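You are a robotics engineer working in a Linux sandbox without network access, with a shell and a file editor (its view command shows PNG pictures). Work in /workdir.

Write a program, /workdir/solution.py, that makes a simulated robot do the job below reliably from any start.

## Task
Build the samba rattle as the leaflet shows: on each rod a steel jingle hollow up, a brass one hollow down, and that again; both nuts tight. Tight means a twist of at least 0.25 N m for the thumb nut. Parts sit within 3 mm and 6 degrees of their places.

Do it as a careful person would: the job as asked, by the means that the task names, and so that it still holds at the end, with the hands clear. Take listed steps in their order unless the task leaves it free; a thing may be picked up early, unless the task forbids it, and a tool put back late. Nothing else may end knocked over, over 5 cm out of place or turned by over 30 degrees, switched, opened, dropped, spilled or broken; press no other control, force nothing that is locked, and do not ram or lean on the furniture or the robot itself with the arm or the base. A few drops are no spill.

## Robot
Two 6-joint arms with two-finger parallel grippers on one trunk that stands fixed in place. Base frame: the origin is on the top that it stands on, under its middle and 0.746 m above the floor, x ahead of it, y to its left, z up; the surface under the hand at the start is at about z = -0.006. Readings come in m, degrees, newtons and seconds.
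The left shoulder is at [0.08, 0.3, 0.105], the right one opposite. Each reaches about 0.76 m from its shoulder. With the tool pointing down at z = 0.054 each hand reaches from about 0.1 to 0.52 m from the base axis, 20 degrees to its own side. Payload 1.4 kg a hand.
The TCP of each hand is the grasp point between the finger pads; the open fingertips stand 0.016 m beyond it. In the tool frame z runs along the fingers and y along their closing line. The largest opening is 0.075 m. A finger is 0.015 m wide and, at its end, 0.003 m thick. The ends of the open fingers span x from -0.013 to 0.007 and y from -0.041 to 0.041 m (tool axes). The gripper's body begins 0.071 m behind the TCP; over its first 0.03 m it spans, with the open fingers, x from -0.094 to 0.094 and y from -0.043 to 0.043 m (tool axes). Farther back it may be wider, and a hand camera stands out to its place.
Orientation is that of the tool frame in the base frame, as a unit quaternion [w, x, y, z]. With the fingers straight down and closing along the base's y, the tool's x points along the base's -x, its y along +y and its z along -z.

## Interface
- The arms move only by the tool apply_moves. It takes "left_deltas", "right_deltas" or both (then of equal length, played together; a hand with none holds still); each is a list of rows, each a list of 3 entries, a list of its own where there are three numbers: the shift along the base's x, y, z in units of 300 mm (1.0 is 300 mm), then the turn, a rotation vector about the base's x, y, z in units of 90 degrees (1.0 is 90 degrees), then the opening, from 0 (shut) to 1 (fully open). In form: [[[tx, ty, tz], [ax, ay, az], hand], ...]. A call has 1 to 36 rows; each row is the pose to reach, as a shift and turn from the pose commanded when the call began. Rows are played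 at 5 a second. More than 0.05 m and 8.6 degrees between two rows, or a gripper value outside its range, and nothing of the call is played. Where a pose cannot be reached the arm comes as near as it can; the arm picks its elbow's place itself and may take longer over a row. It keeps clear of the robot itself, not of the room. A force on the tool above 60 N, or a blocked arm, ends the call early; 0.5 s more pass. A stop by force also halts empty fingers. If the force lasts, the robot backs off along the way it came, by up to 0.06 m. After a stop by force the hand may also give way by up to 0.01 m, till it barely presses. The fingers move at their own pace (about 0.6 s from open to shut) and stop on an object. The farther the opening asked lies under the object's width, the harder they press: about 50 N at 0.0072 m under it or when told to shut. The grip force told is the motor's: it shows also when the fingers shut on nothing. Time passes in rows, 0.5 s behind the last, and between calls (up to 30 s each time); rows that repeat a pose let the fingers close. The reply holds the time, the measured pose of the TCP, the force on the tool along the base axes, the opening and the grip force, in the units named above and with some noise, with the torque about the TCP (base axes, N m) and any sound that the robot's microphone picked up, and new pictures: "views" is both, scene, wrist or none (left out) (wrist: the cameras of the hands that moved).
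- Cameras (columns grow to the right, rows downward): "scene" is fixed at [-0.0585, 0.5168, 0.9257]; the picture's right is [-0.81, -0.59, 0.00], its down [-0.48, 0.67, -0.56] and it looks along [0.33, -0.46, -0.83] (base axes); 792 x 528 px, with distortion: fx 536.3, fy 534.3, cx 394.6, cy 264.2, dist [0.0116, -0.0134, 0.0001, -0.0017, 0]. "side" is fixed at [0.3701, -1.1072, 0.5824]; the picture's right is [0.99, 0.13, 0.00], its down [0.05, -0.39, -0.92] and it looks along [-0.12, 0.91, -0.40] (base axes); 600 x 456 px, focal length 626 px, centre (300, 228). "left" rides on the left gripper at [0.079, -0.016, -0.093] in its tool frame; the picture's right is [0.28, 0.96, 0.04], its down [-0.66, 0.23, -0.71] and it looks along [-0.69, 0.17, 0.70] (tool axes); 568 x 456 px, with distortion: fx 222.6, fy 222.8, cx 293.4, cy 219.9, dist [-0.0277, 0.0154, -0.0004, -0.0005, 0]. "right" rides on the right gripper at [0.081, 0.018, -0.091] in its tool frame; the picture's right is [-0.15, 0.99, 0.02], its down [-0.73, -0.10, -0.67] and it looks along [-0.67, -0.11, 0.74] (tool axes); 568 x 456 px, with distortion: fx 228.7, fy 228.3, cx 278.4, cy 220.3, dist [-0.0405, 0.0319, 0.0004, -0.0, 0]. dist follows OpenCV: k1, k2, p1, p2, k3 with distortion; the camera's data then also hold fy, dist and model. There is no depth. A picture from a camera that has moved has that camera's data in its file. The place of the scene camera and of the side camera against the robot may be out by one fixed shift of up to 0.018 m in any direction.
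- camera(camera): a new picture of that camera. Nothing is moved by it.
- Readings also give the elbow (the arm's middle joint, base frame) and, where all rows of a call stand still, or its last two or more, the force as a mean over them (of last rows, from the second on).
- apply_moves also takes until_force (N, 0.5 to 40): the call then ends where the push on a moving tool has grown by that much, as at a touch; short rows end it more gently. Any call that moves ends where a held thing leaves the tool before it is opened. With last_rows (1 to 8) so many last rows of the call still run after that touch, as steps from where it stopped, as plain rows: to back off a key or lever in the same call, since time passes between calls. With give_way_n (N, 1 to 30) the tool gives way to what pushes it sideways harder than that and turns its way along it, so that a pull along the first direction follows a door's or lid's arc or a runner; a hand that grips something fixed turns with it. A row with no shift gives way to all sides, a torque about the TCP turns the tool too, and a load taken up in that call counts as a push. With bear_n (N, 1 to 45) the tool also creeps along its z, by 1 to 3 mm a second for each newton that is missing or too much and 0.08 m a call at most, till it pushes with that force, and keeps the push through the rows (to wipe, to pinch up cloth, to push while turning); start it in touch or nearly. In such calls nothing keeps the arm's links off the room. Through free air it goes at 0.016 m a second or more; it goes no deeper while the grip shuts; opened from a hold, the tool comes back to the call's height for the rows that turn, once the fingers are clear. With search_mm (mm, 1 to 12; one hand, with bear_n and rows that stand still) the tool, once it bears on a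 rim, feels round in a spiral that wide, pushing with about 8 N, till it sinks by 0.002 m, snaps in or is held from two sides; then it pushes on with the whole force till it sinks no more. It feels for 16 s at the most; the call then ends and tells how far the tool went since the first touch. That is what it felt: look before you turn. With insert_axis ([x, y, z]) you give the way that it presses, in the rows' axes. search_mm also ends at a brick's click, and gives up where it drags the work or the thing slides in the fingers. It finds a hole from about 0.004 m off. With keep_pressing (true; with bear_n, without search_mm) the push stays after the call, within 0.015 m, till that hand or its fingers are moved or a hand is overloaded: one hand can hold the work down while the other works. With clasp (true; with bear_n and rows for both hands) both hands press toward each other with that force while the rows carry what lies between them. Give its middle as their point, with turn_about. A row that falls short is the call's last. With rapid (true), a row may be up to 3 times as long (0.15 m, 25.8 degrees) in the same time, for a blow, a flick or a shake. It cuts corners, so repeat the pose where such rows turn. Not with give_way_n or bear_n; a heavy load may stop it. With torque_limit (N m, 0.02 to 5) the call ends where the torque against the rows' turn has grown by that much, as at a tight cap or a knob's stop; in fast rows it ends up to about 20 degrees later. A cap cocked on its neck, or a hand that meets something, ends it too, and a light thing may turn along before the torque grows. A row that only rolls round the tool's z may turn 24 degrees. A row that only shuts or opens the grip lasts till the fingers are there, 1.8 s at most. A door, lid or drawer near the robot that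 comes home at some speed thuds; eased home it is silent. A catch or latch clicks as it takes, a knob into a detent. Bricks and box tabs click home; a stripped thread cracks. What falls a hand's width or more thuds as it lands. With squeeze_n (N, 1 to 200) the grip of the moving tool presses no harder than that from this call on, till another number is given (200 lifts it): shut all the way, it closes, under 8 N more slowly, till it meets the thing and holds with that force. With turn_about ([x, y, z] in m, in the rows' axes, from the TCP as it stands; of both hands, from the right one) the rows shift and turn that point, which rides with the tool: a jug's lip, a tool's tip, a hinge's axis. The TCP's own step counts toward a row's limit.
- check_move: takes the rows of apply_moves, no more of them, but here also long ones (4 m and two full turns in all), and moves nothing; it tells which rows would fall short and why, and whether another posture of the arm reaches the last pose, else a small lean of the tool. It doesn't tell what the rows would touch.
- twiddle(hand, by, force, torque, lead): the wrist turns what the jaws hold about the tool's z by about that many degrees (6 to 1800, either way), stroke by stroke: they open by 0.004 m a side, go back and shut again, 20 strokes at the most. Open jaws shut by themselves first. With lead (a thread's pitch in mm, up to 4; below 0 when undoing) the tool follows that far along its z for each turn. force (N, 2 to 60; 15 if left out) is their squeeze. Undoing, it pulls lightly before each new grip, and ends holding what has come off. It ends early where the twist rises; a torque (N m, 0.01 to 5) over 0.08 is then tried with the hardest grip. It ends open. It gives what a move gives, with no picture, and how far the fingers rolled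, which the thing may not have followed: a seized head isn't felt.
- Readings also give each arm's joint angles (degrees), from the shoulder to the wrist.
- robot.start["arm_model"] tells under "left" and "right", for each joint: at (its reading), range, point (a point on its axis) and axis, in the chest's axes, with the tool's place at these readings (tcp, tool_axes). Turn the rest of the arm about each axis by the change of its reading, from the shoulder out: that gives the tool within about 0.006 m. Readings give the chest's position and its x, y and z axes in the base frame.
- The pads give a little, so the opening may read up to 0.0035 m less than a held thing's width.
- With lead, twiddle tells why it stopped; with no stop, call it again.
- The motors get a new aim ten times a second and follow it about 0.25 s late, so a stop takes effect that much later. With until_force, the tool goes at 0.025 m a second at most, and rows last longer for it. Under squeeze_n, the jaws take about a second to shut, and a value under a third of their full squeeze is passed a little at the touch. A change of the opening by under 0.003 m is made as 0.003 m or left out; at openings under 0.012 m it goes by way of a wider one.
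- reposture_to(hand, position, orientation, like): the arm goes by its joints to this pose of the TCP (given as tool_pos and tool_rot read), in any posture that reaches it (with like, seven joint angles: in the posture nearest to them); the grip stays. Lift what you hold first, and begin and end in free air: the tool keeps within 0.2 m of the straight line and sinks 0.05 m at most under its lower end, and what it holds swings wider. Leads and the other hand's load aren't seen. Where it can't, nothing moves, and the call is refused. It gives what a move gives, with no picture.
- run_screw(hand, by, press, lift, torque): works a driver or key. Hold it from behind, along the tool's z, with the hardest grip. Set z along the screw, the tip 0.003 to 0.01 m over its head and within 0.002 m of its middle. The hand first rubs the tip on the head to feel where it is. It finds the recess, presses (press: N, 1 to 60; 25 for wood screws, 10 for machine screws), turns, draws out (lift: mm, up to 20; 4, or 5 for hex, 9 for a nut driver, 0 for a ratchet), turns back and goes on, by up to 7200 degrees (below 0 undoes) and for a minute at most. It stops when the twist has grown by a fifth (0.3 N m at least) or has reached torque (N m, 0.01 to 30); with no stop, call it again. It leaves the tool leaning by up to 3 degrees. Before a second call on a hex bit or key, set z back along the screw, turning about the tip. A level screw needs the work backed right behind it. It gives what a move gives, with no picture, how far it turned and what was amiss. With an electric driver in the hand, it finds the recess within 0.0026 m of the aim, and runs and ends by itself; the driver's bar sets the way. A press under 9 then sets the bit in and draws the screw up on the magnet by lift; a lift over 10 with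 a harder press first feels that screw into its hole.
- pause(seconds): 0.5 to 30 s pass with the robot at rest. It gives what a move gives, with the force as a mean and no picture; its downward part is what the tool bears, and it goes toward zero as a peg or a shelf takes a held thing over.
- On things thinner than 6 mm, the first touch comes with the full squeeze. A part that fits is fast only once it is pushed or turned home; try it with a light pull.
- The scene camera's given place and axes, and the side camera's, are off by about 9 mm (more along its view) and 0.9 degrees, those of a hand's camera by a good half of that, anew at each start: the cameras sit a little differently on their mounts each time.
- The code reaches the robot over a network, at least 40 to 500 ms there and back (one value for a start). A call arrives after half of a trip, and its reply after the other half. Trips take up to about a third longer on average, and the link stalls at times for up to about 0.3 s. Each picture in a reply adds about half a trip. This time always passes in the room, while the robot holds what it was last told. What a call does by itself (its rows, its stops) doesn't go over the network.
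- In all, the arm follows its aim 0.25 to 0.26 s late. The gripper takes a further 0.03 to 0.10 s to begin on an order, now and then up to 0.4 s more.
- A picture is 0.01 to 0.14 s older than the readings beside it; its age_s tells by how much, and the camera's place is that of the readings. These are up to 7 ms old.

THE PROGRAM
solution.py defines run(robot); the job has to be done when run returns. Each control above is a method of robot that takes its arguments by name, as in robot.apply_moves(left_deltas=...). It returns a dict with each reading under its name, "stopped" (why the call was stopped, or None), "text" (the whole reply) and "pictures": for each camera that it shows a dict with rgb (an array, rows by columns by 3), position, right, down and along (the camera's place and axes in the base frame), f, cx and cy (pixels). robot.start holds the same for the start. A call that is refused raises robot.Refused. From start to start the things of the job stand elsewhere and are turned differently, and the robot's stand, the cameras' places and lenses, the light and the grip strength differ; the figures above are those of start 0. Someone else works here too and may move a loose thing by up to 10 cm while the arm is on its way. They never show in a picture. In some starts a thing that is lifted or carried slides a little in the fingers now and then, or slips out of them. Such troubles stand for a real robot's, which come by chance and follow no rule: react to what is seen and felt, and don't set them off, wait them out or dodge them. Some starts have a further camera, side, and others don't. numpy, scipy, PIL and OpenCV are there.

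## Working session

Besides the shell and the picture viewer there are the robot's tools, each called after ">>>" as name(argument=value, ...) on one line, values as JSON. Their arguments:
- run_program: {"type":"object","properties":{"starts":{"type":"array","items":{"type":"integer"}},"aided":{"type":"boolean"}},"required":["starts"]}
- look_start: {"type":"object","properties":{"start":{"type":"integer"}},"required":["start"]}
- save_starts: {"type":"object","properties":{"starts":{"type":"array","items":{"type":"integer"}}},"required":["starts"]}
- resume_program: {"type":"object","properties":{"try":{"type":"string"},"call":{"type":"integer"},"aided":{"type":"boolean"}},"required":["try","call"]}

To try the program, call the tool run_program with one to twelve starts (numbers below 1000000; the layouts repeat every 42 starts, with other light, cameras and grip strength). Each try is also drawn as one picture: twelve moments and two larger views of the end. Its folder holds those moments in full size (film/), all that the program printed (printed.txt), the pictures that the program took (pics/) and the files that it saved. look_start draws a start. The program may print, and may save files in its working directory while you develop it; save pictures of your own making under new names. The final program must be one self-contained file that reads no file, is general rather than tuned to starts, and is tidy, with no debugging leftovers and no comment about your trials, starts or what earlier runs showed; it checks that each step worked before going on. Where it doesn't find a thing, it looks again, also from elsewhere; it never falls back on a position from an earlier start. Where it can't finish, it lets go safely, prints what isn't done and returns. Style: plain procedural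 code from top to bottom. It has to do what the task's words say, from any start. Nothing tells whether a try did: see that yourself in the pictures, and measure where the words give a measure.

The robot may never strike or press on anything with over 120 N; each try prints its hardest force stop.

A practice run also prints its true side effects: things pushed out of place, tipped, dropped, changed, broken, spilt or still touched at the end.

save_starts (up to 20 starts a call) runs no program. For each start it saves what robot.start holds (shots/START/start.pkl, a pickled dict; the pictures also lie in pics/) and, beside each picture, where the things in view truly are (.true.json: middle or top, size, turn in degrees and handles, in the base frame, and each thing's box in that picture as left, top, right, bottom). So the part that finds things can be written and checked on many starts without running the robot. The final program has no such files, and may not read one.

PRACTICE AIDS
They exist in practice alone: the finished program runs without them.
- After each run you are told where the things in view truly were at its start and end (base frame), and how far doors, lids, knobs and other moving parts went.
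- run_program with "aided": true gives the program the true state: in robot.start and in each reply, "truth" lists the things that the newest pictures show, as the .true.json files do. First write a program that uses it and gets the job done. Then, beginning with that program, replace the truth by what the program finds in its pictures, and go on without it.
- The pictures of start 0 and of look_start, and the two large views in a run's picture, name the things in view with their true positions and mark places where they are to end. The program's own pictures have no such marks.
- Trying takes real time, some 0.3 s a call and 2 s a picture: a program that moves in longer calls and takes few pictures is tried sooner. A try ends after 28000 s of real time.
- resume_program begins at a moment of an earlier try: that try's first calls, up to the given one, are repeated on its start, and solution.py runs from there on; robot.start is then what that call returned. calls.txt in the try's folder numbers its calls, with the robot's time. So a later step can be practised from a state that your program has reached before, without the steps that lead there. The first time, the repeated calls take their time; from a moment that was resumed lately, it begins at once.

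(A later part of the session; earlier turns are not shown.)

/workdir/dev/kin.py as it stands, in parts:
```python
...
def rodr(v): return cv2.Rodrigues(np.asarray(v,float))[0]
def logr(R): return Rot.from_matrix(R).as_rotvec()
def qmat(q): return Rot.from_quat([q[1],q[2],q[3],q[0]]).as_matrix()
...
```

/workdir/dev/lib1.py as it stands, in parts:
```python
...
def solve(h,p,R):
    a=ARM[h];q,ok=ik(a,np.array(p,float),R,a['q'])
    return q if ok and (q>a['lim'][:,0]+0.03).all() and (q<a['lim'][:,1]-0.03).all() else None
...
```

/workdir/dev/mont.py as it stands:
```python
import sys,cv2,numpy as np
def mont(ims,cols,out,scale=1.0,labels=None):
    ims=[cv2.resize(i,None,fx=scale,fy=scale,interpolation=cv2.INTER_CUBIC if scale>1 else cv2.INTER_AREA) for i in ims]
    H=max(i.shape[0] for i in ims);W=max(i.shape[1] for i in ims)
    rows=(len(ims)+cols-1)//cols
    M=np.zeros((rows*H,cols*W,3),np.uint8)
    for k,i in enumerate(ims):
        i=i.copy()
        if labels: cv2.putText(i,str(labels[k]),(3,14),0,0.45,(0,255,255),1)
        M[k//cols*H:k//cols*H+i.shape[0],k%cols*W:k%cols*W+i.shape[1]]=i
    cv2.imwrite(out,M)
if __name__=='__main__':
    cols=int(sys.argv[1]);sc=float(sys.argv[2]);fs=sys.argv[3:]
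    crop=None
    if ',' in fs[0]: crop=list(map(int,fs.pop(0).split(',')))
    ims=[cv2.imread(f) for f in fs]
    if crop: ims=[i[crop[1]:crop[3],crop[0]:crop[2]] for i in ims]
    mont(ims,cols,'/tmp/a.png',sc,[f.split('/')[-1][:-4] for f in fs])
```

>>> run_program(starts=[0,1,2], aided=true)

```text
start 0: the program ran to its end; ended at 232 s after 74 calls; force stops 0; side effects: none; picture: runs/005_start0/film.png
truly, at the start (base frame, m): rattle frame middle [0.332, 0.11, 0.038], turned -91.0 degrees; steel jingle middle [0.188, 0.419, 0.016], turned -68.0 degrees; steel jingle middle [0.261, 0.449, 0.016], turned -86.0 degrees; steel jingle middle [0.334, 0.479, 0.016], turned 107.0 degrees; steel jingle middle [0.22, 0.344, 0.016], turned 96.0 degrees; steel jingle middle [0.292, 0.376, 0.016], turned 116.0 degrees; steel jingle middle [0.364, 0.405, 0.016], turned 106.0 degrees; brass jingle middle [0.232, -0.216, 0.015], turned -103.0 degrees; brass jingle middle [0.307, -0.236, 0.015], turned 92.0 degrees; brass jingle middle [0.383, -0.256, 0.015], turned -109.0 degrees; brass jingle middle [0.211, -0.293, 0.015], turned -91.0 degrees; brass jingle middle [0.287, -0.314, 0.015], turned 72.0 degrees; brass jingle middle [0.362, -0.333, 0.015], turned -83.0 degrees; top rail middle [0.182, 0.142, 0.013], turned -89.0 degrees; spacer sleeve middle [0.359, -0.102, 0.016], turned 150.0 degrees; spacer sleeve middle [0.179, -0.051, 0.016], turned -43.0 degrees
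truly, at the end (base frame, m): rattle frame middle [0.332, 0.11, 0.038], turned -91.0 degrees; steel jingle middle [0.188, 0.419, 0.016], turned -68.0 degrees; steel jingle middle [0.261, 0.449, 0.016], turned -86.0 degrees; steel jingle middle [0.334, 0.479, 0.016], turned 107.0 degrees; steel jingle middle [0.22, 0.344, 0.016], turned 96.0 degrees; steel jingle middle [0.292, 0.376, 0.016], turned 116.0 degrees; steel jingle middle [0.364, 0.405, 0.016], turned 106.0 degrees; brass jingle middle [0.232, -0.216, 0.015], turned -103.0 degrees; brass jingle middle [0.307, -0.236, 0.015], turned 92.0 degrees; brass jingle middle [0.383, -0.256, 0.015], turned -109.0 degrees; brass jingle middle [0.211, -0.293, 0.015], turned -91.0 degrees; brass jingle middle [0.287, -0.314, 0.015], turned 72.0 degrees; brass jingle middle [0.362, -0.333, 0.015], turned -83.0 degrees; top rail middle [0.182, 0.142, 0.013], turned -89.0 degrees; spacer sleeve middle [0.359, -0.102, 0.016], turned 150.0 degrees; spacer sleeve middle [0.179, -0.051, 0.016], turned -43.0 degrees

start 1: the program ran to its end; ended at 212 s after 74 calls; force stops 0; side effects: none; picture: runs/005_start1/film.png
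truly, at the start (base frame, m): rattle frame middle [0.335, 0.052, 0.043], turned -80.0 degrees; steel jingle middle [0.272, 0.379, 0.021], turned 99.0 degrees; steel jingle middle [0.339, 0.419, 0.021], turned 122.0 degrees; steel jingle middle [0.406, 0.459, 0.021], turned 111.0 degrees; steel jingle middle [0.312, 0.31, 0.021], turned -66.0 degrees; steel jingle middle [0.381, 0.35, 0.021], turned -70.0 degrees; steel jingle middle [0.447, 0.391, 0.021], turned -56.0 degrees; brass jingle middle [0.233, -0.228, 0.02], turned -73.0 degrees; brass jingle middle [0.31, -0.212, 0.02], turned -101.0 degrees; brass jingle middle [0.386, -0.194, 0.02], turned 91.0 degrees; brass jingle middle [0.251, -0.306, 0.02], turned 120.0 degrees; brass jingle middle [0.327, -0.289, 0.02], turned -82.0 degrees; brass jingle middle [0.404, -0.273, 0.02], turned -91.0 degrees; top rail middle [0.231, 0.057, 0.018], turned 98.0 degrees; spacer sleeve middle [0.229, -0.115, 0.021], turned -116.0 degrees; spacer sleeve middle [0.433, -0.376, 0.021], turned 26.0 degrees
truly, at the end (base frame, m): rattle frame middle [0.335, 0.052, 0.043], turned -80.0 degrees; steel jingle middle [0.272, 0.379, 0.021], turned 99.0 degrees; steel jingle middle [0.339, 0.419, 0.021], turned 122.0 degrees; steel jingle middle [0.406, 0.459, 0.021], turned 111.0 degrees; steel jingle middle [0.312, 0.31, 0.021], turned -66.0 degrees; steel jingle middle [0.381, 0.35, 0.021], turned -70.0 degrees; steel jingle middle [0.447, 0.391, 0.021], turned -56.0 degrees; brass jingle middle [0.233, -0.228, 0.02], turned -73.0 degrees; brass jingle middle [0.31, -0.212, 0.02], turned -101.0 degrees; brass jingle middle [0.386, -0.194, 0.02], turned 91.0 degrees; brass jingle middle [0.251, -0.306, 0.02], turned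 120.0 degrees; brass jingle middle [0.327, -0.289, 0.02], turned -82.0 degrees; brass jingle middle [0.404, -0.273, 0.02], turned -91.0 degrees; top rail middle [0.231, 0.057, 0.018], turned 98.0 degrees; spacer sleeve middle [0.229, -0.115, 0.021], turned -116.0 degrees; spacer sleeve middle [0.433, -0.376, 0.021], turned 26.0 degrees

start 2: the program ran to its end; ended at 197 s after 74 calls; force stops 0; side effects: none; picture: runs/005_start2/film.png
truly, at the start (base frame, m): rattle frame middle [0.333, 0.086, 0.044], turned -83.0 degrees; steel jingle middle [0.219, 0.421, 0.022], turned 88.0 degrees; steel jingle middle [0.294, 0.442, 0.022], turned 106.0 degrees; steel jingle middle [0.369, 0.463, 0.022], turned 109.0 degrees; steel jingle middle [0.241, 0.344, 0.022], turned -83.0 degrees; steel jingle middle [0.317, 0.364, 0.022], turned -86.0 degrees; steel jingle middle [0.391, 0.386, 0.022], turned -73.0 degrees; brass jingle middle [0.18, -0.227, 0.02], turned 100.0 degrees; brass jingle middle [0.255, -0.208, 0.02], turned -83.0 degrees; brass jingle middle [0.331, -0.189, 0.02], turned -79.0 degrees; brass jingle middle [0.199, -0.305, 0.02], turned 99.0 degrees; brass jingle middle [0.275, -0.286, 0.02], turned 91.0 degrees; brass jingle middle [0.35, -0.266, 0.02], turned 122.0 degrees; top rail middle [0.275, 0.081, 0.019], turned 89.0 degrees; spacer sleeve middle [0.453, 0.218, 0.022], turned 139.0 degrees; spacer sleeve middle [0.447, -0.115, 0.022], turned 114.0 degrees
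truly, at the end (base frame, m): rattle frame middle [0.333, 0.086, 0.044], turned -83.0 degrees; steel jingle middle [0.219, 0.421, 0.022], turned 88.0 degrees; steel jingle middle [0.294, 0.442, 0.022], turned 106.0 degrees; steel jingle middle [0.369, 0.463, 0.022], turned 109.0 degrees; steel jingle middle [0.241, 0.344, 0.022], turned -83.0 degrees; steel jingle middle [0.317, 0.364, 0.022], turned -86.0 degrees; steel jingle middle [0.391, 0.386, 0.022], turned -73.0 degrees; brass jingle middle [0.18, -0.227, 0.02], turned 100.0 degrees; brass jingle middle [0.255, -0.208, 0.02], turned -83.0 degrees; brass jingle middle [0.331, -0.189, 0.02], turned -79.0 degrees; brass jingle middle [0.199, -0.305, 0.02], turned 99.0 degrees; brass jingle middle [0.275, -0.286, 0.02], turned 91.0 degrees; brass jingle middle [0.35, -0.266, 0.02], turned 122.0 degrees; top rail middle [0.275, 0.081, 0.019], turned 89.0 degrees; spacer sleeve middle [0.453, 0.218, 0.022], turned 139.0 degrees; spacer sleeve middle [0.447, -0.115, 0.022], turned 114.0 degrees
```

```bash
cd /workdir; ls -la runs runs/*start2; df -h . | tail -1
```

```text
runs:
total 24
drwxr-xr-x 6 agent agent 4096 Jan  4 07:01 .
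drwxr-xr-x 7 agent agent 4096 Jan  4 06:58 ..
drwxr-xr-x 4 agent agent 4096 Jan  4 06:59 004_start0
drwxr-xr-x 4 agent agent 4096 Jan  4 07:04 005_start0
drwxr-xr-x 4 agent agent 4096 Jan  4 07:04 005_start1
drwxr-xr-x 4 agent agent 4096 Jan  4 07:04 005_start2

runs/005_start2:
total 58340
drwxr-xr-x 4 agent agent     4096 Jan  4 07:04 .
drwxr-xr-x 6 agent agent     4096 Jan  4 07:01 ..
-rw-r--r-- 1 agent agent     1655 Jan  1  1970 calls.txt
drwxr-xr-x 2 agent agent     4096 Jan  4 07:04 film
-rw-r--r-- 1 agent agent  1317821 Jan  1  1970 film.png
-rw-r--r-- 1 agent agent 58388585 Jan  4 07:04 log.pkl
drwxr-xr-x 2 agent agent     4096 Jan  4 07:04 pics
-rw-r--r-- 1 agent agent        0 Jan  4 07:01 printed.txt
-rw-r--r-- 1 agent agent     4996 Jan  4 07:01 solution.py
/dev/vda        252G  1.9G   80G   3% /
```

```bash
cd /workdir/runs/005_start1/pics; python3 /workdir/dev/mont.py 6 0.5 $(ls 0*_left.png | sed -n 8,31p)
```

```text
(no output)
```

View /tmp/a.png

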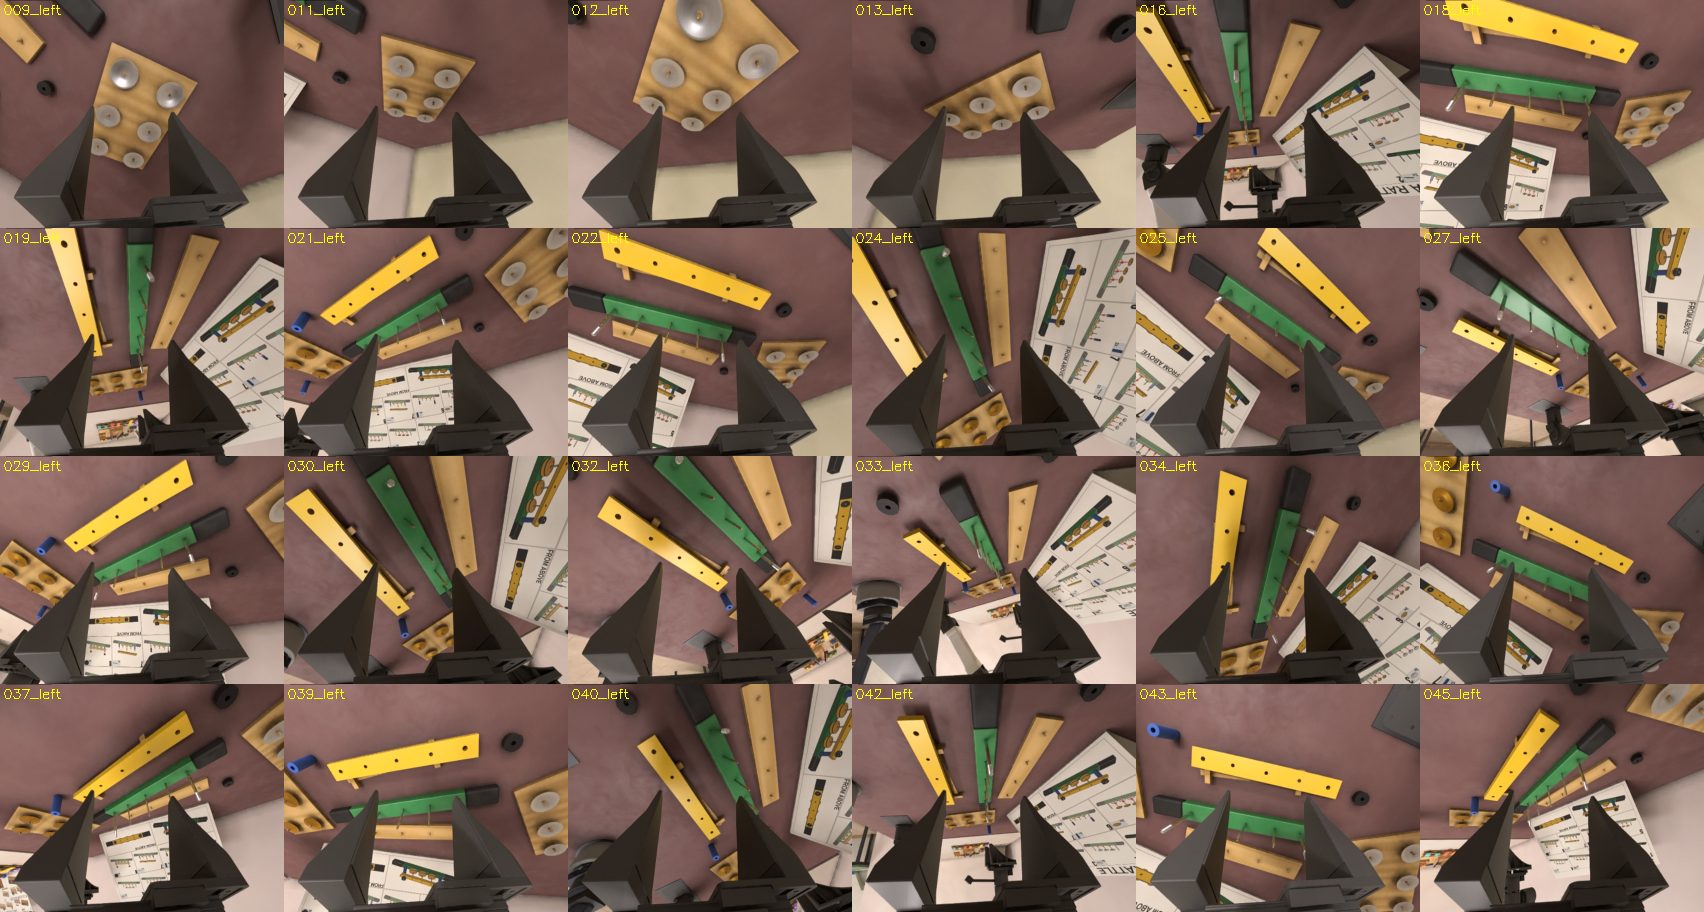

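```bash
cd /workdir/runs/005_start1/pics; python3 - <<'E'
import sys;sys.path.insert(0,'/workdir/dev')
from mont import *
def c(f,x,y): return cv2.imread(f)[y:y+130,x:x+170]
mont([c('018_left.png',0,100),c('024_left.png',110,0),c('012_left.png',180,0),c('033_left.png',10,40),c('030_left.png',130,0),c('043_left.png',10,60)],3,'/tmp/a.png',3)
E
```

```text
(no output)
```

View /tmp/a.png

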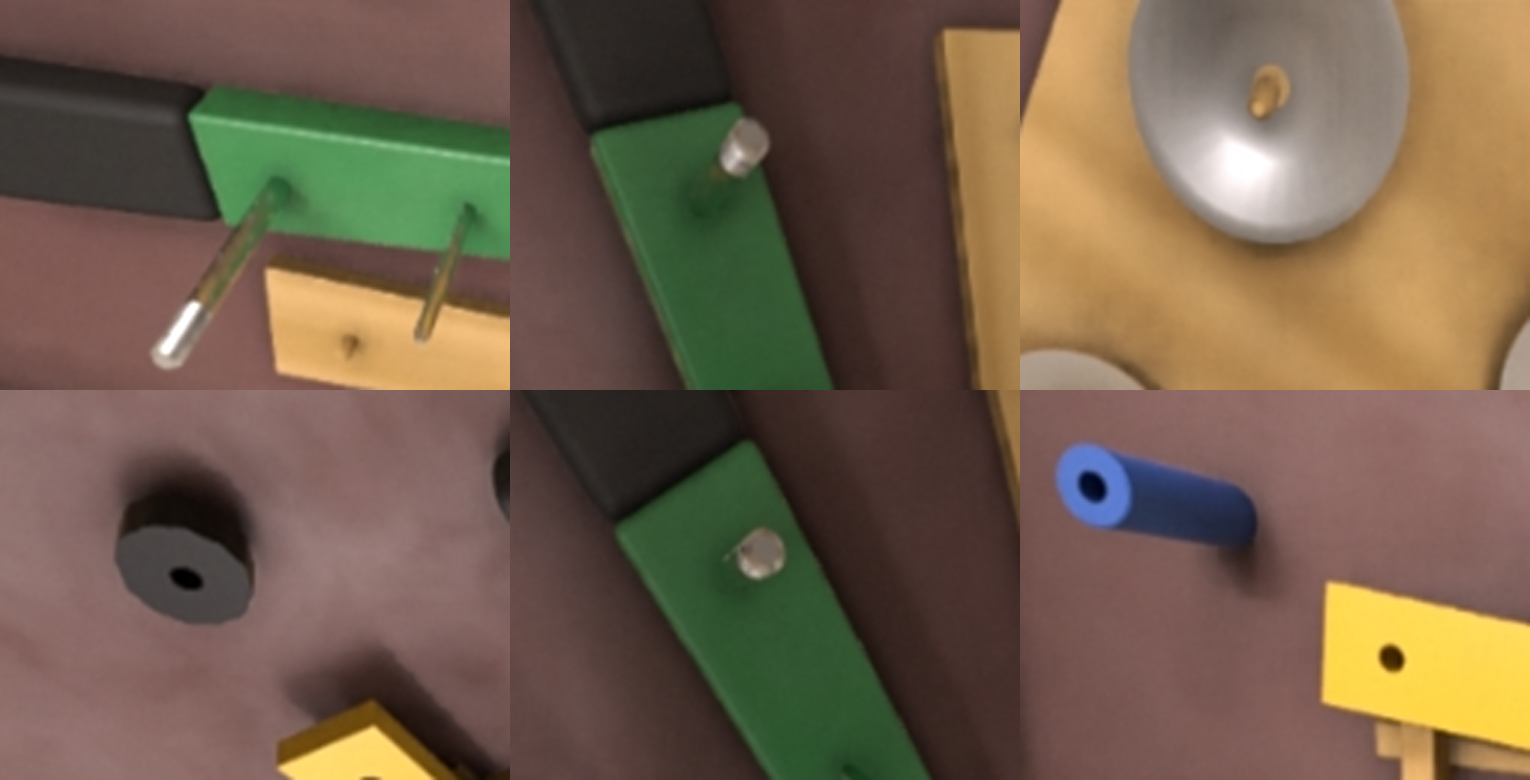

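```bash
cd /workdir; cat > dev/vis0.py <<'E'
import sys;sys.path.insert(0,'/workdir/dev')
from kin import *
from mont import mont
import pickle
np.set_printoptions(precision=2,suppress=True,linewidth=200)
def camof(p):
    R=Rot.from_matrix(np.array([p['right'],p['down'],p['along']]).T).as_matrix()
    return np.array(p['position']),R
def pix(p,q):
    z=np.maximum(q[...,2],1e-3)
    x=q[...,0]/z;y=q[...,1]/z
    d=p.get('dist',[0]*5);r2=np.minimum(x*x+y*y,4);k=1+d[0]*r2+d[1]*r2*r2
    return np.stack([p['f']*(x*k+2*d[2]*x*y+d[3]*(r2+2*x*x))+p['cx'],p.get('fy',p['f'])*(y*k+d[2]*(r2+2*y*y)+2*d[3]*x*y)+p['cy']],-1)
def proj(p,cam,P): return pix(p,(P-cam[0])@cam[1])
def circ(c,r,n=40):
    t=np.linspace(0,2*np.pi,n,endpoint=False); return np.array(c)+np.c_[r*np.cos(t),r*np.sin(t),0*t]
def rect(c,yaw,l,w,z,n=30):
    R=rodr([0,0,np.radians(yaw)]);t=np.linspace(-1,1,n);o=np.ones(n)
    P=np.vstack([np.c_[t*l/2,o*w/2],np.c_[t*l/2,-o*w/2],np.c_[o*l/2,t*w/2],np.c_[-o*l/2,t*w/2]])
    return np.c_[P,0*P[:,0]]@R.T+[c[0],c[1],z]
def wire(T):
    o=[]
    for t in T:
        c=t['centre'];f,tp=t['foot_top_z']
        if t['name']=='steel jingle': o.append(circ([c[0],c[1],tp],0.022))
        if t['name']=='brass jingle': o.append(circ([c[0],c[1],f],0.022))
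        if t['name']=='spacer sleeve': o+=[circ([c[0],c[1],f],0.009),circ([c[0],c[1],tp],0.009)]
        if t['name']=='top rail': o.append(rect(c,t['yaw'],0.25,0.032,tp))
        if t['name']=='rattle frame': o.append(rect(c,t['yaw'],0.25,0.036,f+0.016))
    return np.vstack(o)
def dots(im,uv,col,s=1):
    for u in uv:
        if np.abs(u).max()<3000: cv2.circle(im,(int(round((u[0]+.5)*s-.5)),int(round((u[1]+.5)*s-.5))),0 if s<3 else 1,col,-1)
def load(run): return pickle.load(open(f'/workdir/runs/{run}/log.pkl','rb'))
E
cat > /tmp/t.py <<'E'
import sys;sys.path.insert(0,'/workdir/dev')
from vis0 import *
ims=[]
for s in (0,1,2):
    L=load(f'005_start{s}');W=wire(L[0][2]['truth'])
    V=[(h,r) for t,q,r in L[1:] for h in r['pictures']]
    for k in (3,14,38,49):
        h,r=V[k];p=r['pictures'][h];im=p['rgb'][...,::-1].copy();dots(im,proj(p,camof(p),W),(255,255,0));ims.append(im[:300])
mont(ims,4,'/tmp/a.png',0.7)
for s in list(range(0,46,3)):
    d=pickle.load(open(f'shots/{s}/start.pkl','rb'));o=''
    for h in('left','right'):
        p=d['pictures'][h];c,R=camof(p);Rt=qmat(d[h+'_tool_rot'])
        o+=f" {Rt.T@(c-d[h+'_tool_pos'])*1000} {Rt.T@R[:,2]} f{p['f']:.0f} tcp@{proj(p,(c,R),np.array(d[h+'_tool_pos'])).round()} {p['rgb'].shape[:2]}"
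    print(s,o)
E
python3 /tmp/t.py
```

```text
0  [ 80.32 -15.9  -92.43] [-0.69  0.17  0.7 ] f223 tcp@[287. 204.] (456, 568) [ 80.96  19.23 -92.15] [-0.67 -0.11  0.74] f229 tcp@[268. 218.] (456, 568)
3  [ 80.82 -18.91 -94.32] [-0.71  0.11  0.7 ] f258 tcp@[280. 203.] (456, 568) [ 84.19  17.5  -91.97] [-0.58 -0.15  0.8 ] f250 tcp@[290. 257.] (456, 568)
6  [ 75.89 -19.84 -91.15] [-0.58  0.19  0.79] f264 tcp@[271. 244.] (456, 568) [ 74.58  10.15 -89.9 ] [-0.67 -0.2   0.71] f229 tcp@[308. 216.] (456, 568)
9  [ 82.52 -21.63 -92.7 ] [-0.65  0.17  0.74] f226 tcp@[284. 231.] (456, 568) [ 82.4   14.73 -93.56] [-0.59 -0.16  0.79] f239 tcp@[288. 247.] (456, 568)
12  [ 74.1  -18.28 -89.35] [-0.61  0.19  0.77] f260 tcp@[279. 232.] (456, 568) [ 83.48  11.96 -93.49] [-0.69 -0.11  0.72] f240 tcp@[275. 234.] (456, 568)
15  [ 86.57 -11.98 -91.42] [-0.6   0.14  0.79] f238 tcp@[269. 245.] (456, 568) [ 80.11  19.64 -93.68] [-0.59 -0.07  0.81] f253 tcp@[268. 251.] (456, 568)
18  [ 85.45 -13.07 -93.99] [-0.68  0.18  0.71] f252 tcp@[276. 216.] (456, 568) [ 82.1   23.38 -91.87] [-0.59 -0.08  0.81] f262 tcp@[271. 247.] (456, 568)
21  [ 83.32 -17.08 -92.88] [-0.63  0.13  0.77] f234 tcp@[285. 225.] (456, 568) [ 73.34  17.39 -90.02] [-0.64 -0.18  0.75] f269 tcp@[289. 212.] (456, 568)
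24  [ 77.15  -9.96 -88.8 ] [-0.59  0.09  0.8 ] f231 tcp@[273. 240.] (456, 568) [ 84.12  23.4  -94.34] [-0.67 -0.19  0.71] f266 tcp@[287. 225.] (456, 568)
27  [ 83.27 -22.73 -89.96] [-0.67  0.13  0.73] f262 tcp@[300. 228.] (456, 568) [ 84.96  12.34 -93.13] [-0.64 -0.17  0.75] f236 tcp@[305. 223.] (456, 568)
30  [ 88.92 -12.75 -93.47] [-0.62  0.17  0.77] f260 tcp@[252. 257.] (456, 568) [ 81.28  13.54 -91.05] [-0.58 -0.15  0.8 ] f272 tcp@[302. 267.] (456, 568)
33  [ 77.7  -12.81 -88.76] [-0.61  0.09  0.79] f304 tcp@[268. 246.] (456, 568) [ 80.08  13.47 -94.85] [-0.61 -0.19  0.77] f268 tcp@[302. 232.] (456, 568)
36  [ 82.7  -14.16 -93.21] [-0.64  0.09  0.77] f249 tcp@[271. 237.] (456, 568) [ 82.53  15.69 -93.9 ] [-0.69 -0.14  0.71] f254 tcp@[288. 216.] (456, 568)
39  [ 76.39 -15.19 -92.07] [-0.69  0.11  0.71] f302 tcp@[286. 215.] (456, 568) [ 78.74  11.83 -92.54] [-0.64 -0.19  0.74] f248 tcp@[320. 230.] (456, 568)
42  [ 82.63 -15.88 -92.87] [-0.71  0.11  0.7 ] f268 tcp@[285. 210.] (456, 568) [ 83.83  16.95 -94.51] [-0.59 -0.1   0.8 ] f237 tcp@[287. 250.] (456, 568)
45  [ 82.6  -13.31 -94.11] [-0.65  0.07  0.76] f271 tcp@[296. 241.] (456, 568) [ 84.74  19.52 -95.84] [-0.6  -0.09  0.8 ] f244 tcp@[274. 244.] (456, 568)
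```

View /tmp/a.png

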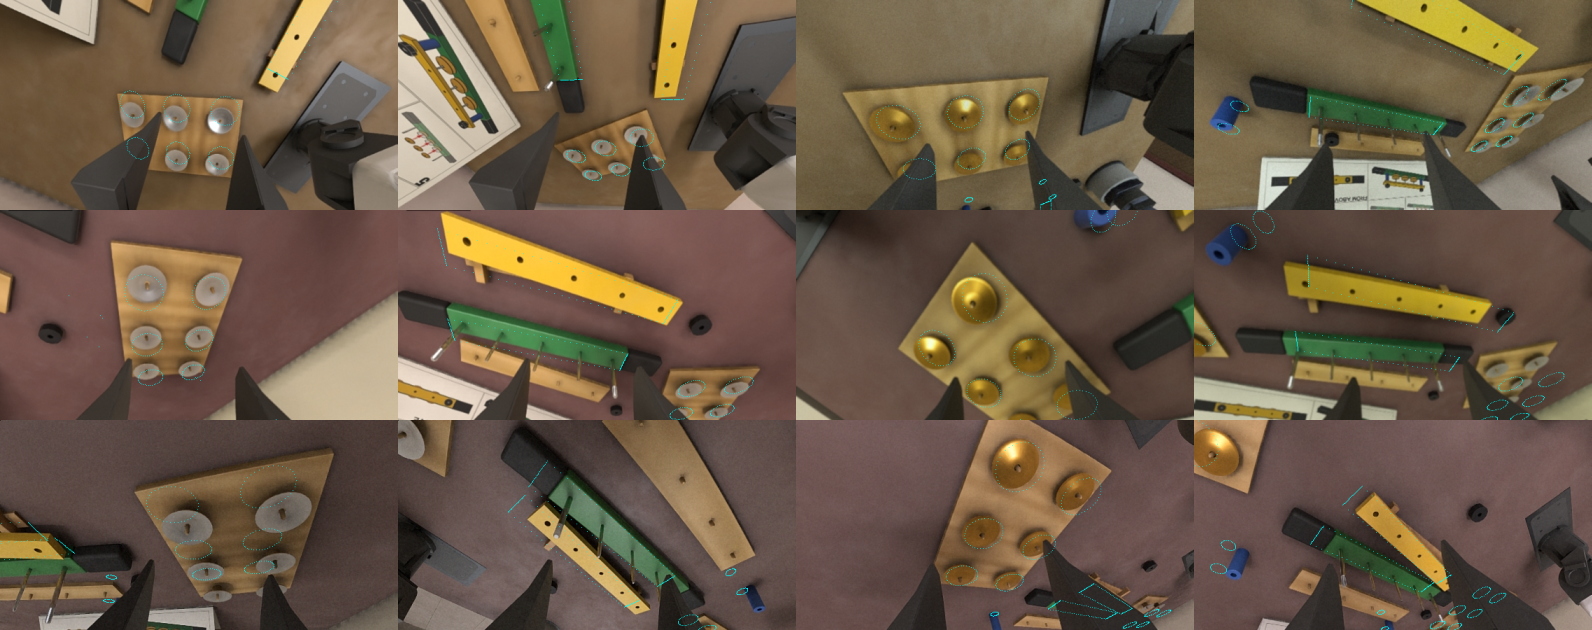

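```bash
cd /workdir; cat > /tmp/t.py <<'E'
import sys;sys.path.insert(0,'/workdir/dev')
from vis0 import *
ims=[]
for s,h in ((1,'left'),(0,'right')):
    L=load(f'005_start{s}')
    V=[r['pictures'][h]['rgb'] for t,q,r in L[1:] if h in r['pictures'] and t[0]=='cal']
    m=np.mean(V,0)[...,::-1]
    m=(np.clip(m/150,0,1)**0.8*255).astype(np.uint8)
    m=cv2.resize(m[170:456,10:510],None,fx=2,fy=2,interpolation=cv2.INTER_CUBIC)
    ims.append(m)
mont(ims,1,'/tmp/a.png',1)
E
python3 /tmp/t.py
```

```text
(no output)
```

View /tmp/a.png

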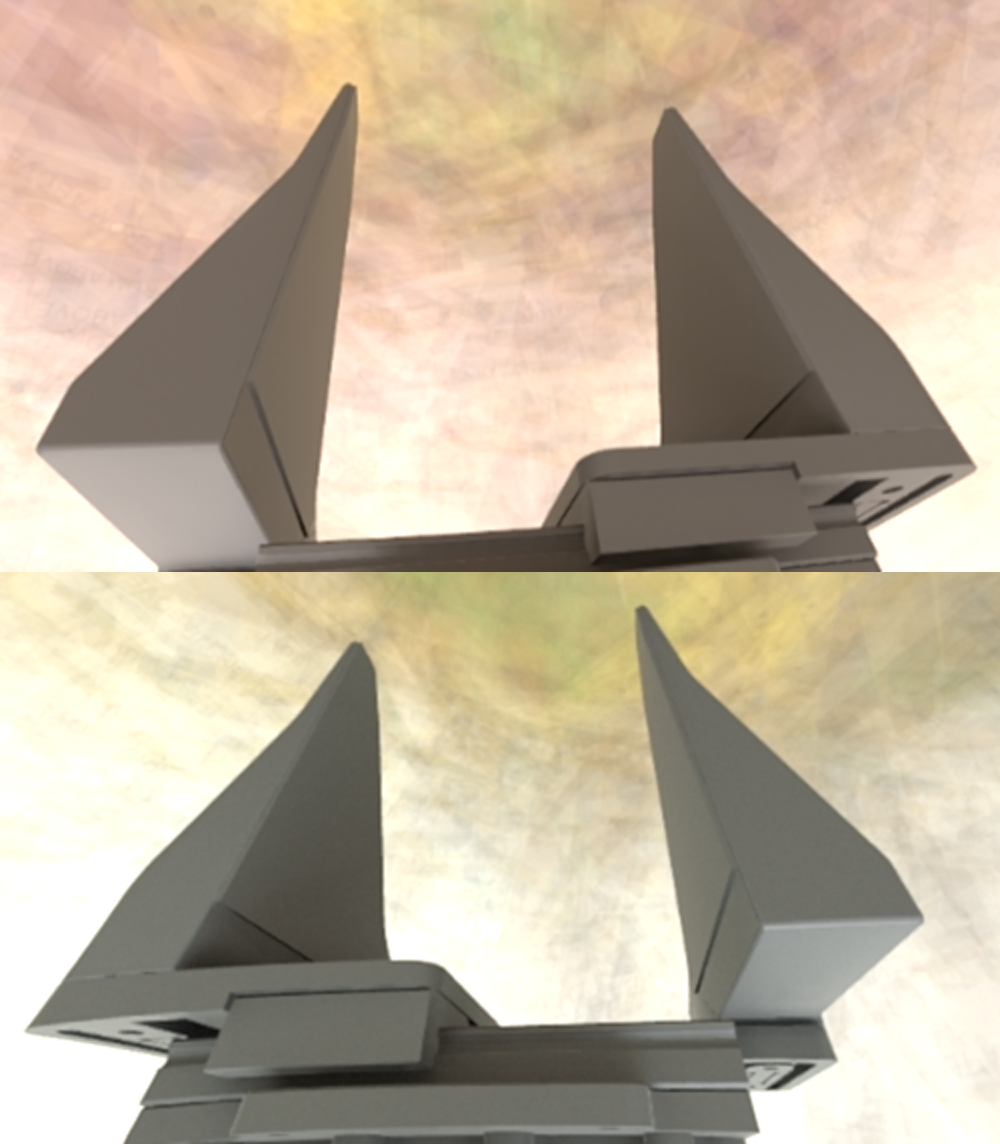

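```bash
cd /workdir; cat >> dev/vis0.py <<'E'
def rays(p,uv):
    K=np.array([[p['f'],0,p['cx']],[0,p.get('fy',p['f']),p['cy']],[0,0,1]])
    x=cv2.undistortPointsIter(np.array(uv,float).reshape(-1,1,2),K,np.array(p.get('dist',[0.]*5),float),None,None,(3,30,1e-6))[:,0]
    return np.c_[x,np.ones(len(x))]
def profile(img,uv,n,s,side=(-0.8,0,0.8)):
    t=np.c_[-n[:,1],n[:,0]];o=0
    for k in side:
        g=(uv[:,None]+k*t[:,None]+s[None,:,None]*n[:,None]).astype(np.float32)
        o=o+cv2.remap(img,g[...,0],g[...,1],cv2.INTER_CUBIC,borderMode=cv2.BORDER_REPLICATE)
    return o/len(side)
def edges(img,uv,n,reach):
    s=np.arange(-reach-1,reach+1.01,0.5)
    pr=profile(img,uv,n,s)
    d=(pr[:,:-3]-pr[:,3:]+pr[:,1:-2]-pr[:,2:-1])/2
    if d.ndim==3: d=np.linalg.norm(d,axis=2)
    s=(s[1:-2]+s[2:-1])/2
    pk=(d[:,1:-1]>=d[:,:-2])&(d[:,1:-1]>=d[:,2:])
    sc=np.where(pk,d[:,1:-1]*np.exp(-0.5*(s[1:-1]/reach)**2),0)
    k=sc.argmax(1)+1;i=np.arange(len(uv))
    a,b,c=d[i,k-1],d[i,k],d[i,k+1]
    return s[k]+0.25*np.clip((a-c)/np.minimum(a-2*b+c,-1e-9),-1,1),np.where(sc.max(1)>0,b,0)
def mount_of(r,h):
    c,R=camof(r['pictures'][h]);Rt=qmat(r[h+'_tool_rot']);return Rt.T@(c-r[h+'_tool_pos']),Rt.T@R
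E
cat > /tmp/t.py <<'E'
import sys;sys.path.insert(0,'/workdir/dev')
from vis0 import *
L=load('005_start1');r=L[0][2];p=r['pictures']['left'];c,R=mount_of(r,'left')
M=[mount_of(r,'left') for t,q,r in L if 'left' in r['pictures']]
print(np.mean([m[0] for m in M],0)*1000,np.std([m[0] for m in M],0)*1000,np.degrees(np.std([logr(m[1]@R.T) for m in M],0)))
def ray(u): return rays(p,np.array(u)/2+[10-.25,170-.25])@R.T
def pair(a,b,sep):
    a,b=ray([a])[0],ray([b])[0]
    s=np.linalg.lstsq(np.c_[-a,b],[0,sep,0],rcond=None)[0];return c+a*s[0],c+b*s[1]
A,B=pair((349,84),(669,107),0.0775);print(A*1000,B*1000)
for a,b in [((250,382),(812,372)),((222,443),(848,432))]: print(np.array(pair(a,b,0.075))*1000)
c=c-[0,(A[1]+B[1])/2,A[2]-0.016];print(c)
for pts,y in [([(357,90),(357,130),(353,200),(335,330),(315,510)],-.0375),([(663,111),(653,145),(654,220),(660,440)],.0375),([(352,92),(315,200),(250,382),(222,443)],-.0375),([(812,372),(848,432),(715,205)],.0375)]:
    d=ray(pts);print(((c+d*((y-c[1])/d[:,1])[:,None])*1000)[:,[0,2]].round(1).tolist())
for a,b in [((343,88),(676,111)),((300,160),(725,175)),((38,450),(950,428))]:
    a,b=ray([a])[0],ray([b])[0]*[1,-1,1]
    s=np.linalg.lstsq(np.c_[a,-b],c*[1,-1,1]-c,rcond=None)[0];print((c+a*s[0])*1000)
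E
python3 /tmp/t.py
```

```text
[ 84.01 -18.24 -92.92] [0.18 0.18 0.15] [0.05 0.08 0.05]
[ 10.17 -37.63  12.76] [10.41 39.87 12.93]
[[ 16.94 -37.85 -59.58]
 [ 16.89  37.15 -59.7 ]]
[[ 19.03 -38.26 -67.22]
 [ 18.48  36.71 -68.63]]
[ 0.08 -0.02 -0.09]
[[6.7, 18.8], [-3.5, 16.3], [-17.1, 6.0], [-26.7, -23.3], [-41.7, -52.8]]
[[9.1, 16.0], [-0.8, 14.4], [-13.3, -0.5], [-44.7, -41.4]]
[[10.7, 12.2], [16.0, -25.7], [22.0, -58.8], [25.1, -66.4]]
[[15.1, -55.6], [16.2, -64.5], [11.5, -18.6]]
[ 10.72 -39.63  13.49]
[ 10.15 -43.75 -10.07]
[  9.48 -62.03 -60.45]
```

```bash
cd /workdir; cat > dev/fingerfit.py <<'E'
import sys;sys.path.insert(0,'/workdir/dev')
from vis0 import *
from scipy.optimize import least_squares
cams=[]
for s in (0,1,2):
    L=load(f'005_start{s}')
    for h in ('left','right'):
        RR=[(t,r) for t,q,r in L[1:] if h in r['pictures']]
        M=[mount_of(r,h) for t,r in RR]
        c=np.mean([m[0] for m in M],0);R=Rot.from_matrix([m[1] for m in M]).mean().as_matrix()
        ims=[(np.mean([r['pictures'][h]['rgb'] for t,r in RR if t[0]=='cal'],0).mean(2).astype(np.float32),0.0751,1)]
        ims+=[(r['pictures'][h]['rgb'].mean(2).astype(np.float32),r[h+'_opening'],0.5) for t,r in RR if t[0]=='grip' and r[h+'_opening']<0.07]
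        cams.append(dict(p=RR[0][1]['pictures'][h],c=c,R=R,ims=ims,x=np.zeros(6),key=(s,h)))
print([i[1] for i in ims])
G=np.array([[-43,0,-48],[-27,0,-20],[-15,0,3],[0,0,15],[8,0,16],[10,2,15.5],[10.5,6.5,-8],[11,8.5,-13],[15,23,-52],[17,25,-62]],float)
NS=[6,8,8,4,1,12,2,14,3]
def samples(G,op):
    P=[];T=[]
    for i,n in enumerate(NS):
        if op<0.03 and i<4: continue
        t=(np.arange(n)+0.5)/n
        P.append(G[i]+t[:,None]*(G[i+1]-G[i]));T.append(np.tile(G[i+1]-G[i],(n,1)))
    P=np.vstack(P)/1000+[0,op/2,0];T=np.vstack(T);T/=np.linalg.norm(T,axis=1)[:,None]
    return np.vstack([P,P*[1,-1,1]]),np.vstack([T,-T*[1,-1,1]])
def cam(C,x): return C['c']+x[:3]/1000,rodr(np.radians(x[3:]))@C['R']
def normals(C,x,P,T):
    uv=proj(C['p'],cam(C,x),P);t=proj(C['p'],cam(C,x),P+T*1e-4)-uv;t/=np.linalg.norm(t,axis=1)[:,None]
    return uv,np.c_[t[:,1],-t[:,0]]
def coarse(C):
    im=cv2.GaussianBlur(np.log(C['ims'][0][0]+5),(0,0),1.5);gx=cv2.Sobel(im,-1,1,0);gy=cv2.Sobel(im,-1,0,1)
    P,T=samples(G,0.0751);uv,n=normals(C,C['x'],P,T)
    D=np.stack(np.meshgrid(*[np.arange(-12,12.1,1.0)]*3),-1).reshape(-1,3)
    u=pix(C['p'],(P[None]-C['c']-D[:,None]/1000)@C['R']).astype(np.float32)
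    sc=np.clip(cv2.remap(gx,u[...,0],u[...,1],1)*n[:,0]+cv2.remap(gy,u[...,0],u[...,1],1)*n[:,1],-0.3,0.6).sum(1)
    C['x'][:3]=D[sc.argmax()]
def measure(C,reach):
    o=[]
    for im,op,w in C['ims']:
        uv,n=normals(C,C['x'],*samples(G,op));d,st=edges(-im,uv,n,reach)
        o.append((uv+n*d[:,None],n,w*(st>5)*(uv[:,1]<450),op))
    C['obs']=o
def res(C,x,G):
    return np.concatenate([w*((proj(C['p'],cam(C,x),samples(G,op)[0])-m)*n).sum(1)/0.3 for m,n,w,op in C['obs']]+[x/[4,4,4,.4,.4,.4]])
for C in cams: coarse(C)
G0=G.copy()
for reach in (6,5,4,3,2,2):
    for C in cams: measure(C,reach)
    def f(v):
        g=v[:G.size].reshape(-1,3)
        return np.concatenate([res(C,v[G.size+6*i:][:6],g) for i,C in enumerate(cams)]+[(g-G0).ravel()/5,g[:5,1]/0.1,[(g[4,2]-16)/0.1]])
    s=least_squares(f,np.r_[G.ravel(),np.concatenate([C['x'] for C in cams])],loss='soft_l1',max_nfev=12)
    G=s.x[:G.size].reshape(-1,3)
    for i,C in enumerate(cams): C['x']=s.x[G.size+6*i:][:6]
    print(reach,np.median(np.abs(s.fun))*0.3)
print(G.round(2).tolist())
for C in cams: print(C['key'],C['x'])
ims=[]
for C in cams[:4]:
    im=cv2.cvtColor(cv2.resize(np.clip(C['ims'][0][0]*1.5,0,255).astype(np.uint8),None,fx=3,fy=3,interpolation=2),8)
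    dots(im,proj(C['p'],cam(C,C['x']),samples(G,0.0751)[0]),(0,0,255),3);ims.append(im[450:1000,450:1250])
mont(ims,2,'/tmp/a.png',0.7)
X=[]
for s in range(46):
    d=pickle.load(open(f'shots/{s}/start.pkl','rb'))
    for h in('left','right'):
        c,R=mount_of(d,h);C=dict(p=d['pictures'][h],c=c,R=R,x=np.zeros(6),ims=[(d['pictures'][h]['rgb'].mean(2).astype(np.float32),0.0751,1)])
        coarse(C)
        for reach in(4,2,2):
            measure(C,reach);r=least_squares(lambda x:res(C,x,G),C['x'],loss='soft_l1');C['x']=r.x
        X.append(np.r_[C['x'],np.median(np.abs(r.fun))*.3])
X=np.array(X);print(X[:6]);print(np.median(X,0),X.mean(0),X.std(0),np.abs(X).max(0));print(X[::2].mean(0),X[1::2].mean(0))
pickle.dump((G,{C['key']:cam(C,C['x']) for C in cams},X),open('dev/finger.pkl','wb'))
E
time python3 dev/fingerfit.py
```

```text
[0.0751, 0.0559, 0.0379, 0.019, 0.0]
6 0.17487606219891758
5 0.15699208366593648
4 0.17193358297883768
3 0.16026769726436102
2 0.148507781444362
2 0.14053357702226393
[[-29.93, -0.01, -23.63], [-31.1, 1.07, -15.11], [-15.55, 0.05, 2.57], [-2.5, 0.01, 16.8], [9.6, -0.02, 16.0], [8.7, 2.73, 14.56], [8.92, 6.99, -10.38], [9.4, 7.54, -13.17], [9.44, 24.47, -54.15], [8.5, 22.92, -61.04]]
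(0, 'left') [ 6.43  1.24 -7.57  0.44  0.05  0.37]
(0, 'right') [-2.94  2.7   9.31 -1.14  0.09 -0.06]
(1, 'left') [-1.01  0.23  3.28  0.43 -0.25  0.55]
(1, 'right') [ 6.26 -2.95 -5.09 -0.42  0.2   0.18]
(2, 'left') [ 5.85  2.15  4.68  0.7   0.14 -0.07]
(2, 'right') [ 1.04 -5.86 -3.54 -0.25 -0.22 -0.89]
[[ 6.04  0.11 -7.5   0.25  0.09  0.04  0.06]
 [-2.84  2.37  9.44 -1.24  0.01 -0.05  0.13]
 [-1.19 -0.8   3.34  0.21 -0.28  0.16  0.09]
 [ 6.2  -2.6  -5.25 -0.26  0.17  0.33  0.08]
 [ 5.66  1.42  4.28  0.54  0.52 -0.28  0.16]
 [ 1.51 -5.93 -3.41 -0.23 -0.37 -0.88  0.09]]
[ 1.37 -0.59  1.21 -0.16 -0.2  -0.11  0.1 ] [ 1.88 -0.76  1.27 -0.16 -0.16 -0.1   0.1 ] [5.08 3.55 5.37 0.36 0.33 0.33 0.02] [15.31  8.88 16.05  1.24  0.87  0.89  0.16]
[ 0.46  1.14  1.22  0.02 -0.13 -0.    0.09] [ 3.31 -2.67  1.31 -0.34 -0.2  -0.19  0.1 ]
real	0m25.384s
user	0m29.354s
sys	0m2.176s
```

View /tmp/a.png

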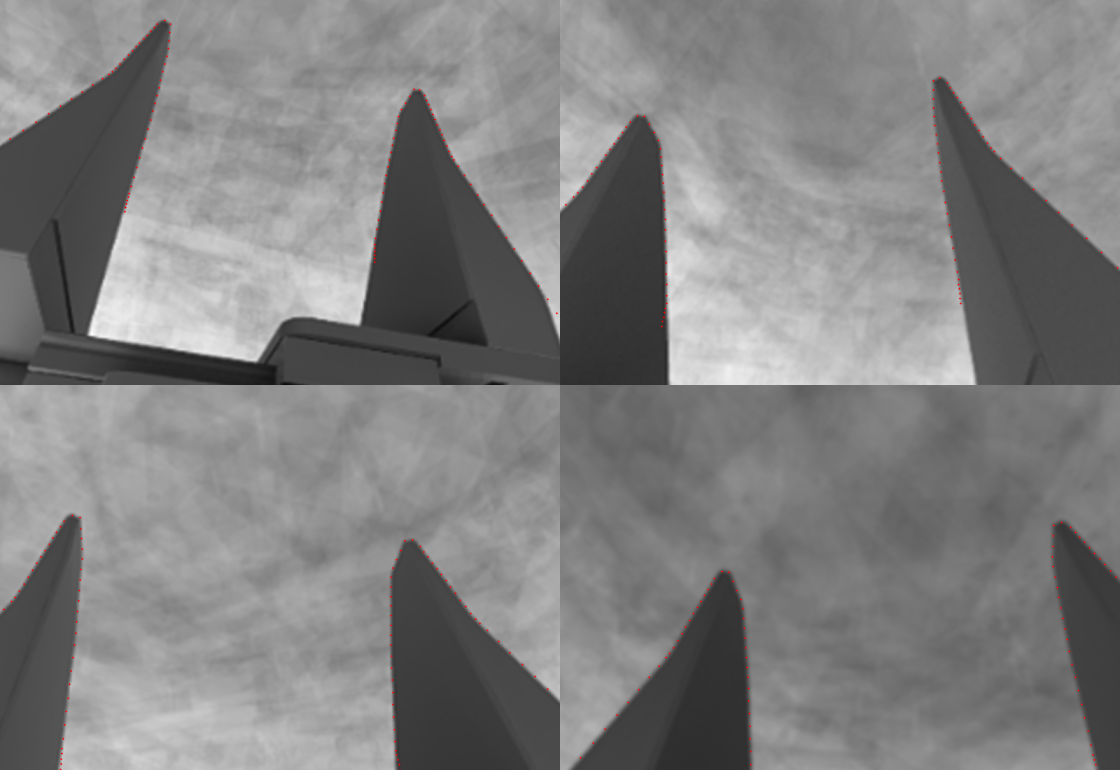

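```bash
cd /workdir; cat > dev/fingerfit2.py <<'E'
exec(open('/workdir/dev/fingerfit.py').read().split('for C in cams: coarse(C)')[0])
g=np.array([[-42,0,-36],[-32,0,-16],[-17.5,0,1.6],[-4.5,0,15.8],[7,0,15.5],[7,2.5,14.5],[7,6.8,-11],[7,8.5,-16],[7.4,22,-49]],float)
G=np.array([g,g]);NS=[6,8,8,4,1,12,2,12]
def samples(G,op):
    PP=[];TT=[]
    for g,sg in zip(G,(1,-1)):
        P=[];T=[]
        for i,n in enumerate(NS):
            if op<0.03 and i<4: continue
            t=(np.arange(n)+0.5)/n
            P.append(g[i]+t[:,None]*(g[i+1]-g[i]));T.append(np.tile(g[i+1]-g[i],(n,1)))
        P=np.vstack(P)/1000+[0,op/2,0];T=np.vstack(T);T/=np.linalg.norm(T,axis=1)[:,None]
        sg=sg*SIDE[0]
        PP.append(P*[1,sg,1]);TT.append(sg*T*[1,sg,1])
    return np.vstack(PP),np.vstack(TT)
SIDE=[1]
for s in range(3,46):
    d=pickle.load(open(f'shots/{s}/start.pkl','rb'))
    for h in('left','right'):
        c,R=mount_of(d,h);cams.append(dict(p=d['pictures'][h],c=c,R=R,x=np.zeros(6),key=(s,h),ims=[(d['pictures'][h]['rgb'].mean(2).astype(np.float32),0.0751,0.6)]))
def side(C): SIDE[0]=1 if C['key'][1]=='left' else -1
for C in cams: side(C);coarse(C)
G0=G.copy();sig=np.full(G.shape,3.0);sig[:,:5,1]=0.1;sig[:,4:6,0]=0.5;sig[:,3:5,2]=0.3
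def jac(f,x):
    r=f(x);return r,np.array([(f(x+1e-4*e)-r)/1e-4 for e in np.eye(len(x))]).T
for reach in (5,4,3,2,2,2,2,2):
    H=np.diag(1/sig.ravel()**2);b=-(G-G0).ravel()/sig.ravel()**2;rr=[]
    for C in cams:
        side(C);measure(C,reach)
        C['x']=least_squares(lambda x:res(C,x,G),C['x'],loss='soft_l1').x
        r,J=jac(lambda v:res(C,v[:6],v[6:].reshape(G.shape)),np.r_[C['x'],G.ravel()])
        w=1/np.sqrt(1+r**2);w[-6:]=1;rr.append(r);r=r*w;J=J*w[:,None]
        Jg=J[:,6:]-J[:,:6]@np.linalg.lstsq(J[:,:6],J[:,6:],rcond=None)[0]
        H+=Jg.T@Jg;b-=Jg.T@r
    G=G+np.linalg.solve(H,b).reshape(G.shape);print(np.median(np.abs(np.concatenate(rr)))*.3)
print(G.round(2).tolist())
X=np.array([C['x'] for C in cams]);print(X[:6]);print(X[::2].mean(0),X[1::2].mean(0),X.std(0))
pickle.dump((G,{C['key']:cam(C,C['x']) for C in cams},X),open('dev/finger.pkl','wb'))
for C in cams[:6]:
    side(C);C['ims']=C['ims'][:1];measure(C,2);print(least_squares(lambda x:res(C,x,G),C['x'],loss='soft_l1').x-C['x'])
E
time python3 dev/fingerfit2.py
```

```text
[0.0751, 0.0559, 0.0379, 0.019, 0.0]
0.14939026571896113
0.06768079944763587
0.057957399067594485
0.05629207599971124
0.055632605577432125
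0.05378282755225872
0.05394146932727321
0.054763795275314685
[[[-44.22, 0.39, -35.82], [-29.65, 0.48, -15.04], [-16.87, 0.06, 1.17], [-4.13, 0.07, 15.4], [7.35, 0.07, 15.25], [7.15, 2.66, 14.03], [7.39, 6.83, -11.09], [7.57, 7.54, -13.96], [8.41, 21.19, -49.31]], [[-37.38, 0.8, -25.74], [-26.84, 0.51, -9.09], [-17.51, -0.1, 1.18], [-4.59, -0.06, 15.93], [7.2, 0.0, 15.73], [6.29, 2.86, 14.77], [6.13, 7.45, -10.61], [6.32, 8.22, -13.28], [6.04, 23.13, -48.56]]]
[[ 4.13 -0.2  -8.71  0.08  0.27 -0.13]
 [-5.15  4.42  8.41 -0.68  0.19  0.63]
 [-3.18 -1.25  2.27  0.02 -0.1   0.01]
 [ 4.02 -2.21 -6.4  -0.19  0.47  0.44]
 [ 3.84  1.2   3.49  0.39  0.31 -0.37]
 [-1.08 -5.05 -4.75 -0.01 -0.03 -0.58]]
[-1.62  0.63  0.1  -0.17  0.02 -0.18] [ 1.22 -2.1   0.09 -0.14 -0.02 -0.01] [5.01 3.43 5.33 0.27 0.31 0.33]
[ 0.17  0.11 -0.01  0.03 -0.06  0.03]
[ 0.17 -0.09 -0.07 -0.02 -0.07 -0.04]
[ 0.03 -0.38  0.   -0.05 -0.03 -0.16]
[ 0.25 -0.67 -0.07 -0.15 -0.07 -0.22]
[ 0.16 -0.02  0.02  0.03 -0.05 -0.03]
[ 0.23 -0.45 -0.1  -0.11 -0.06 -0.14]
real	0m27.763s
user	0m31.033s
sys	0m1.741s
```

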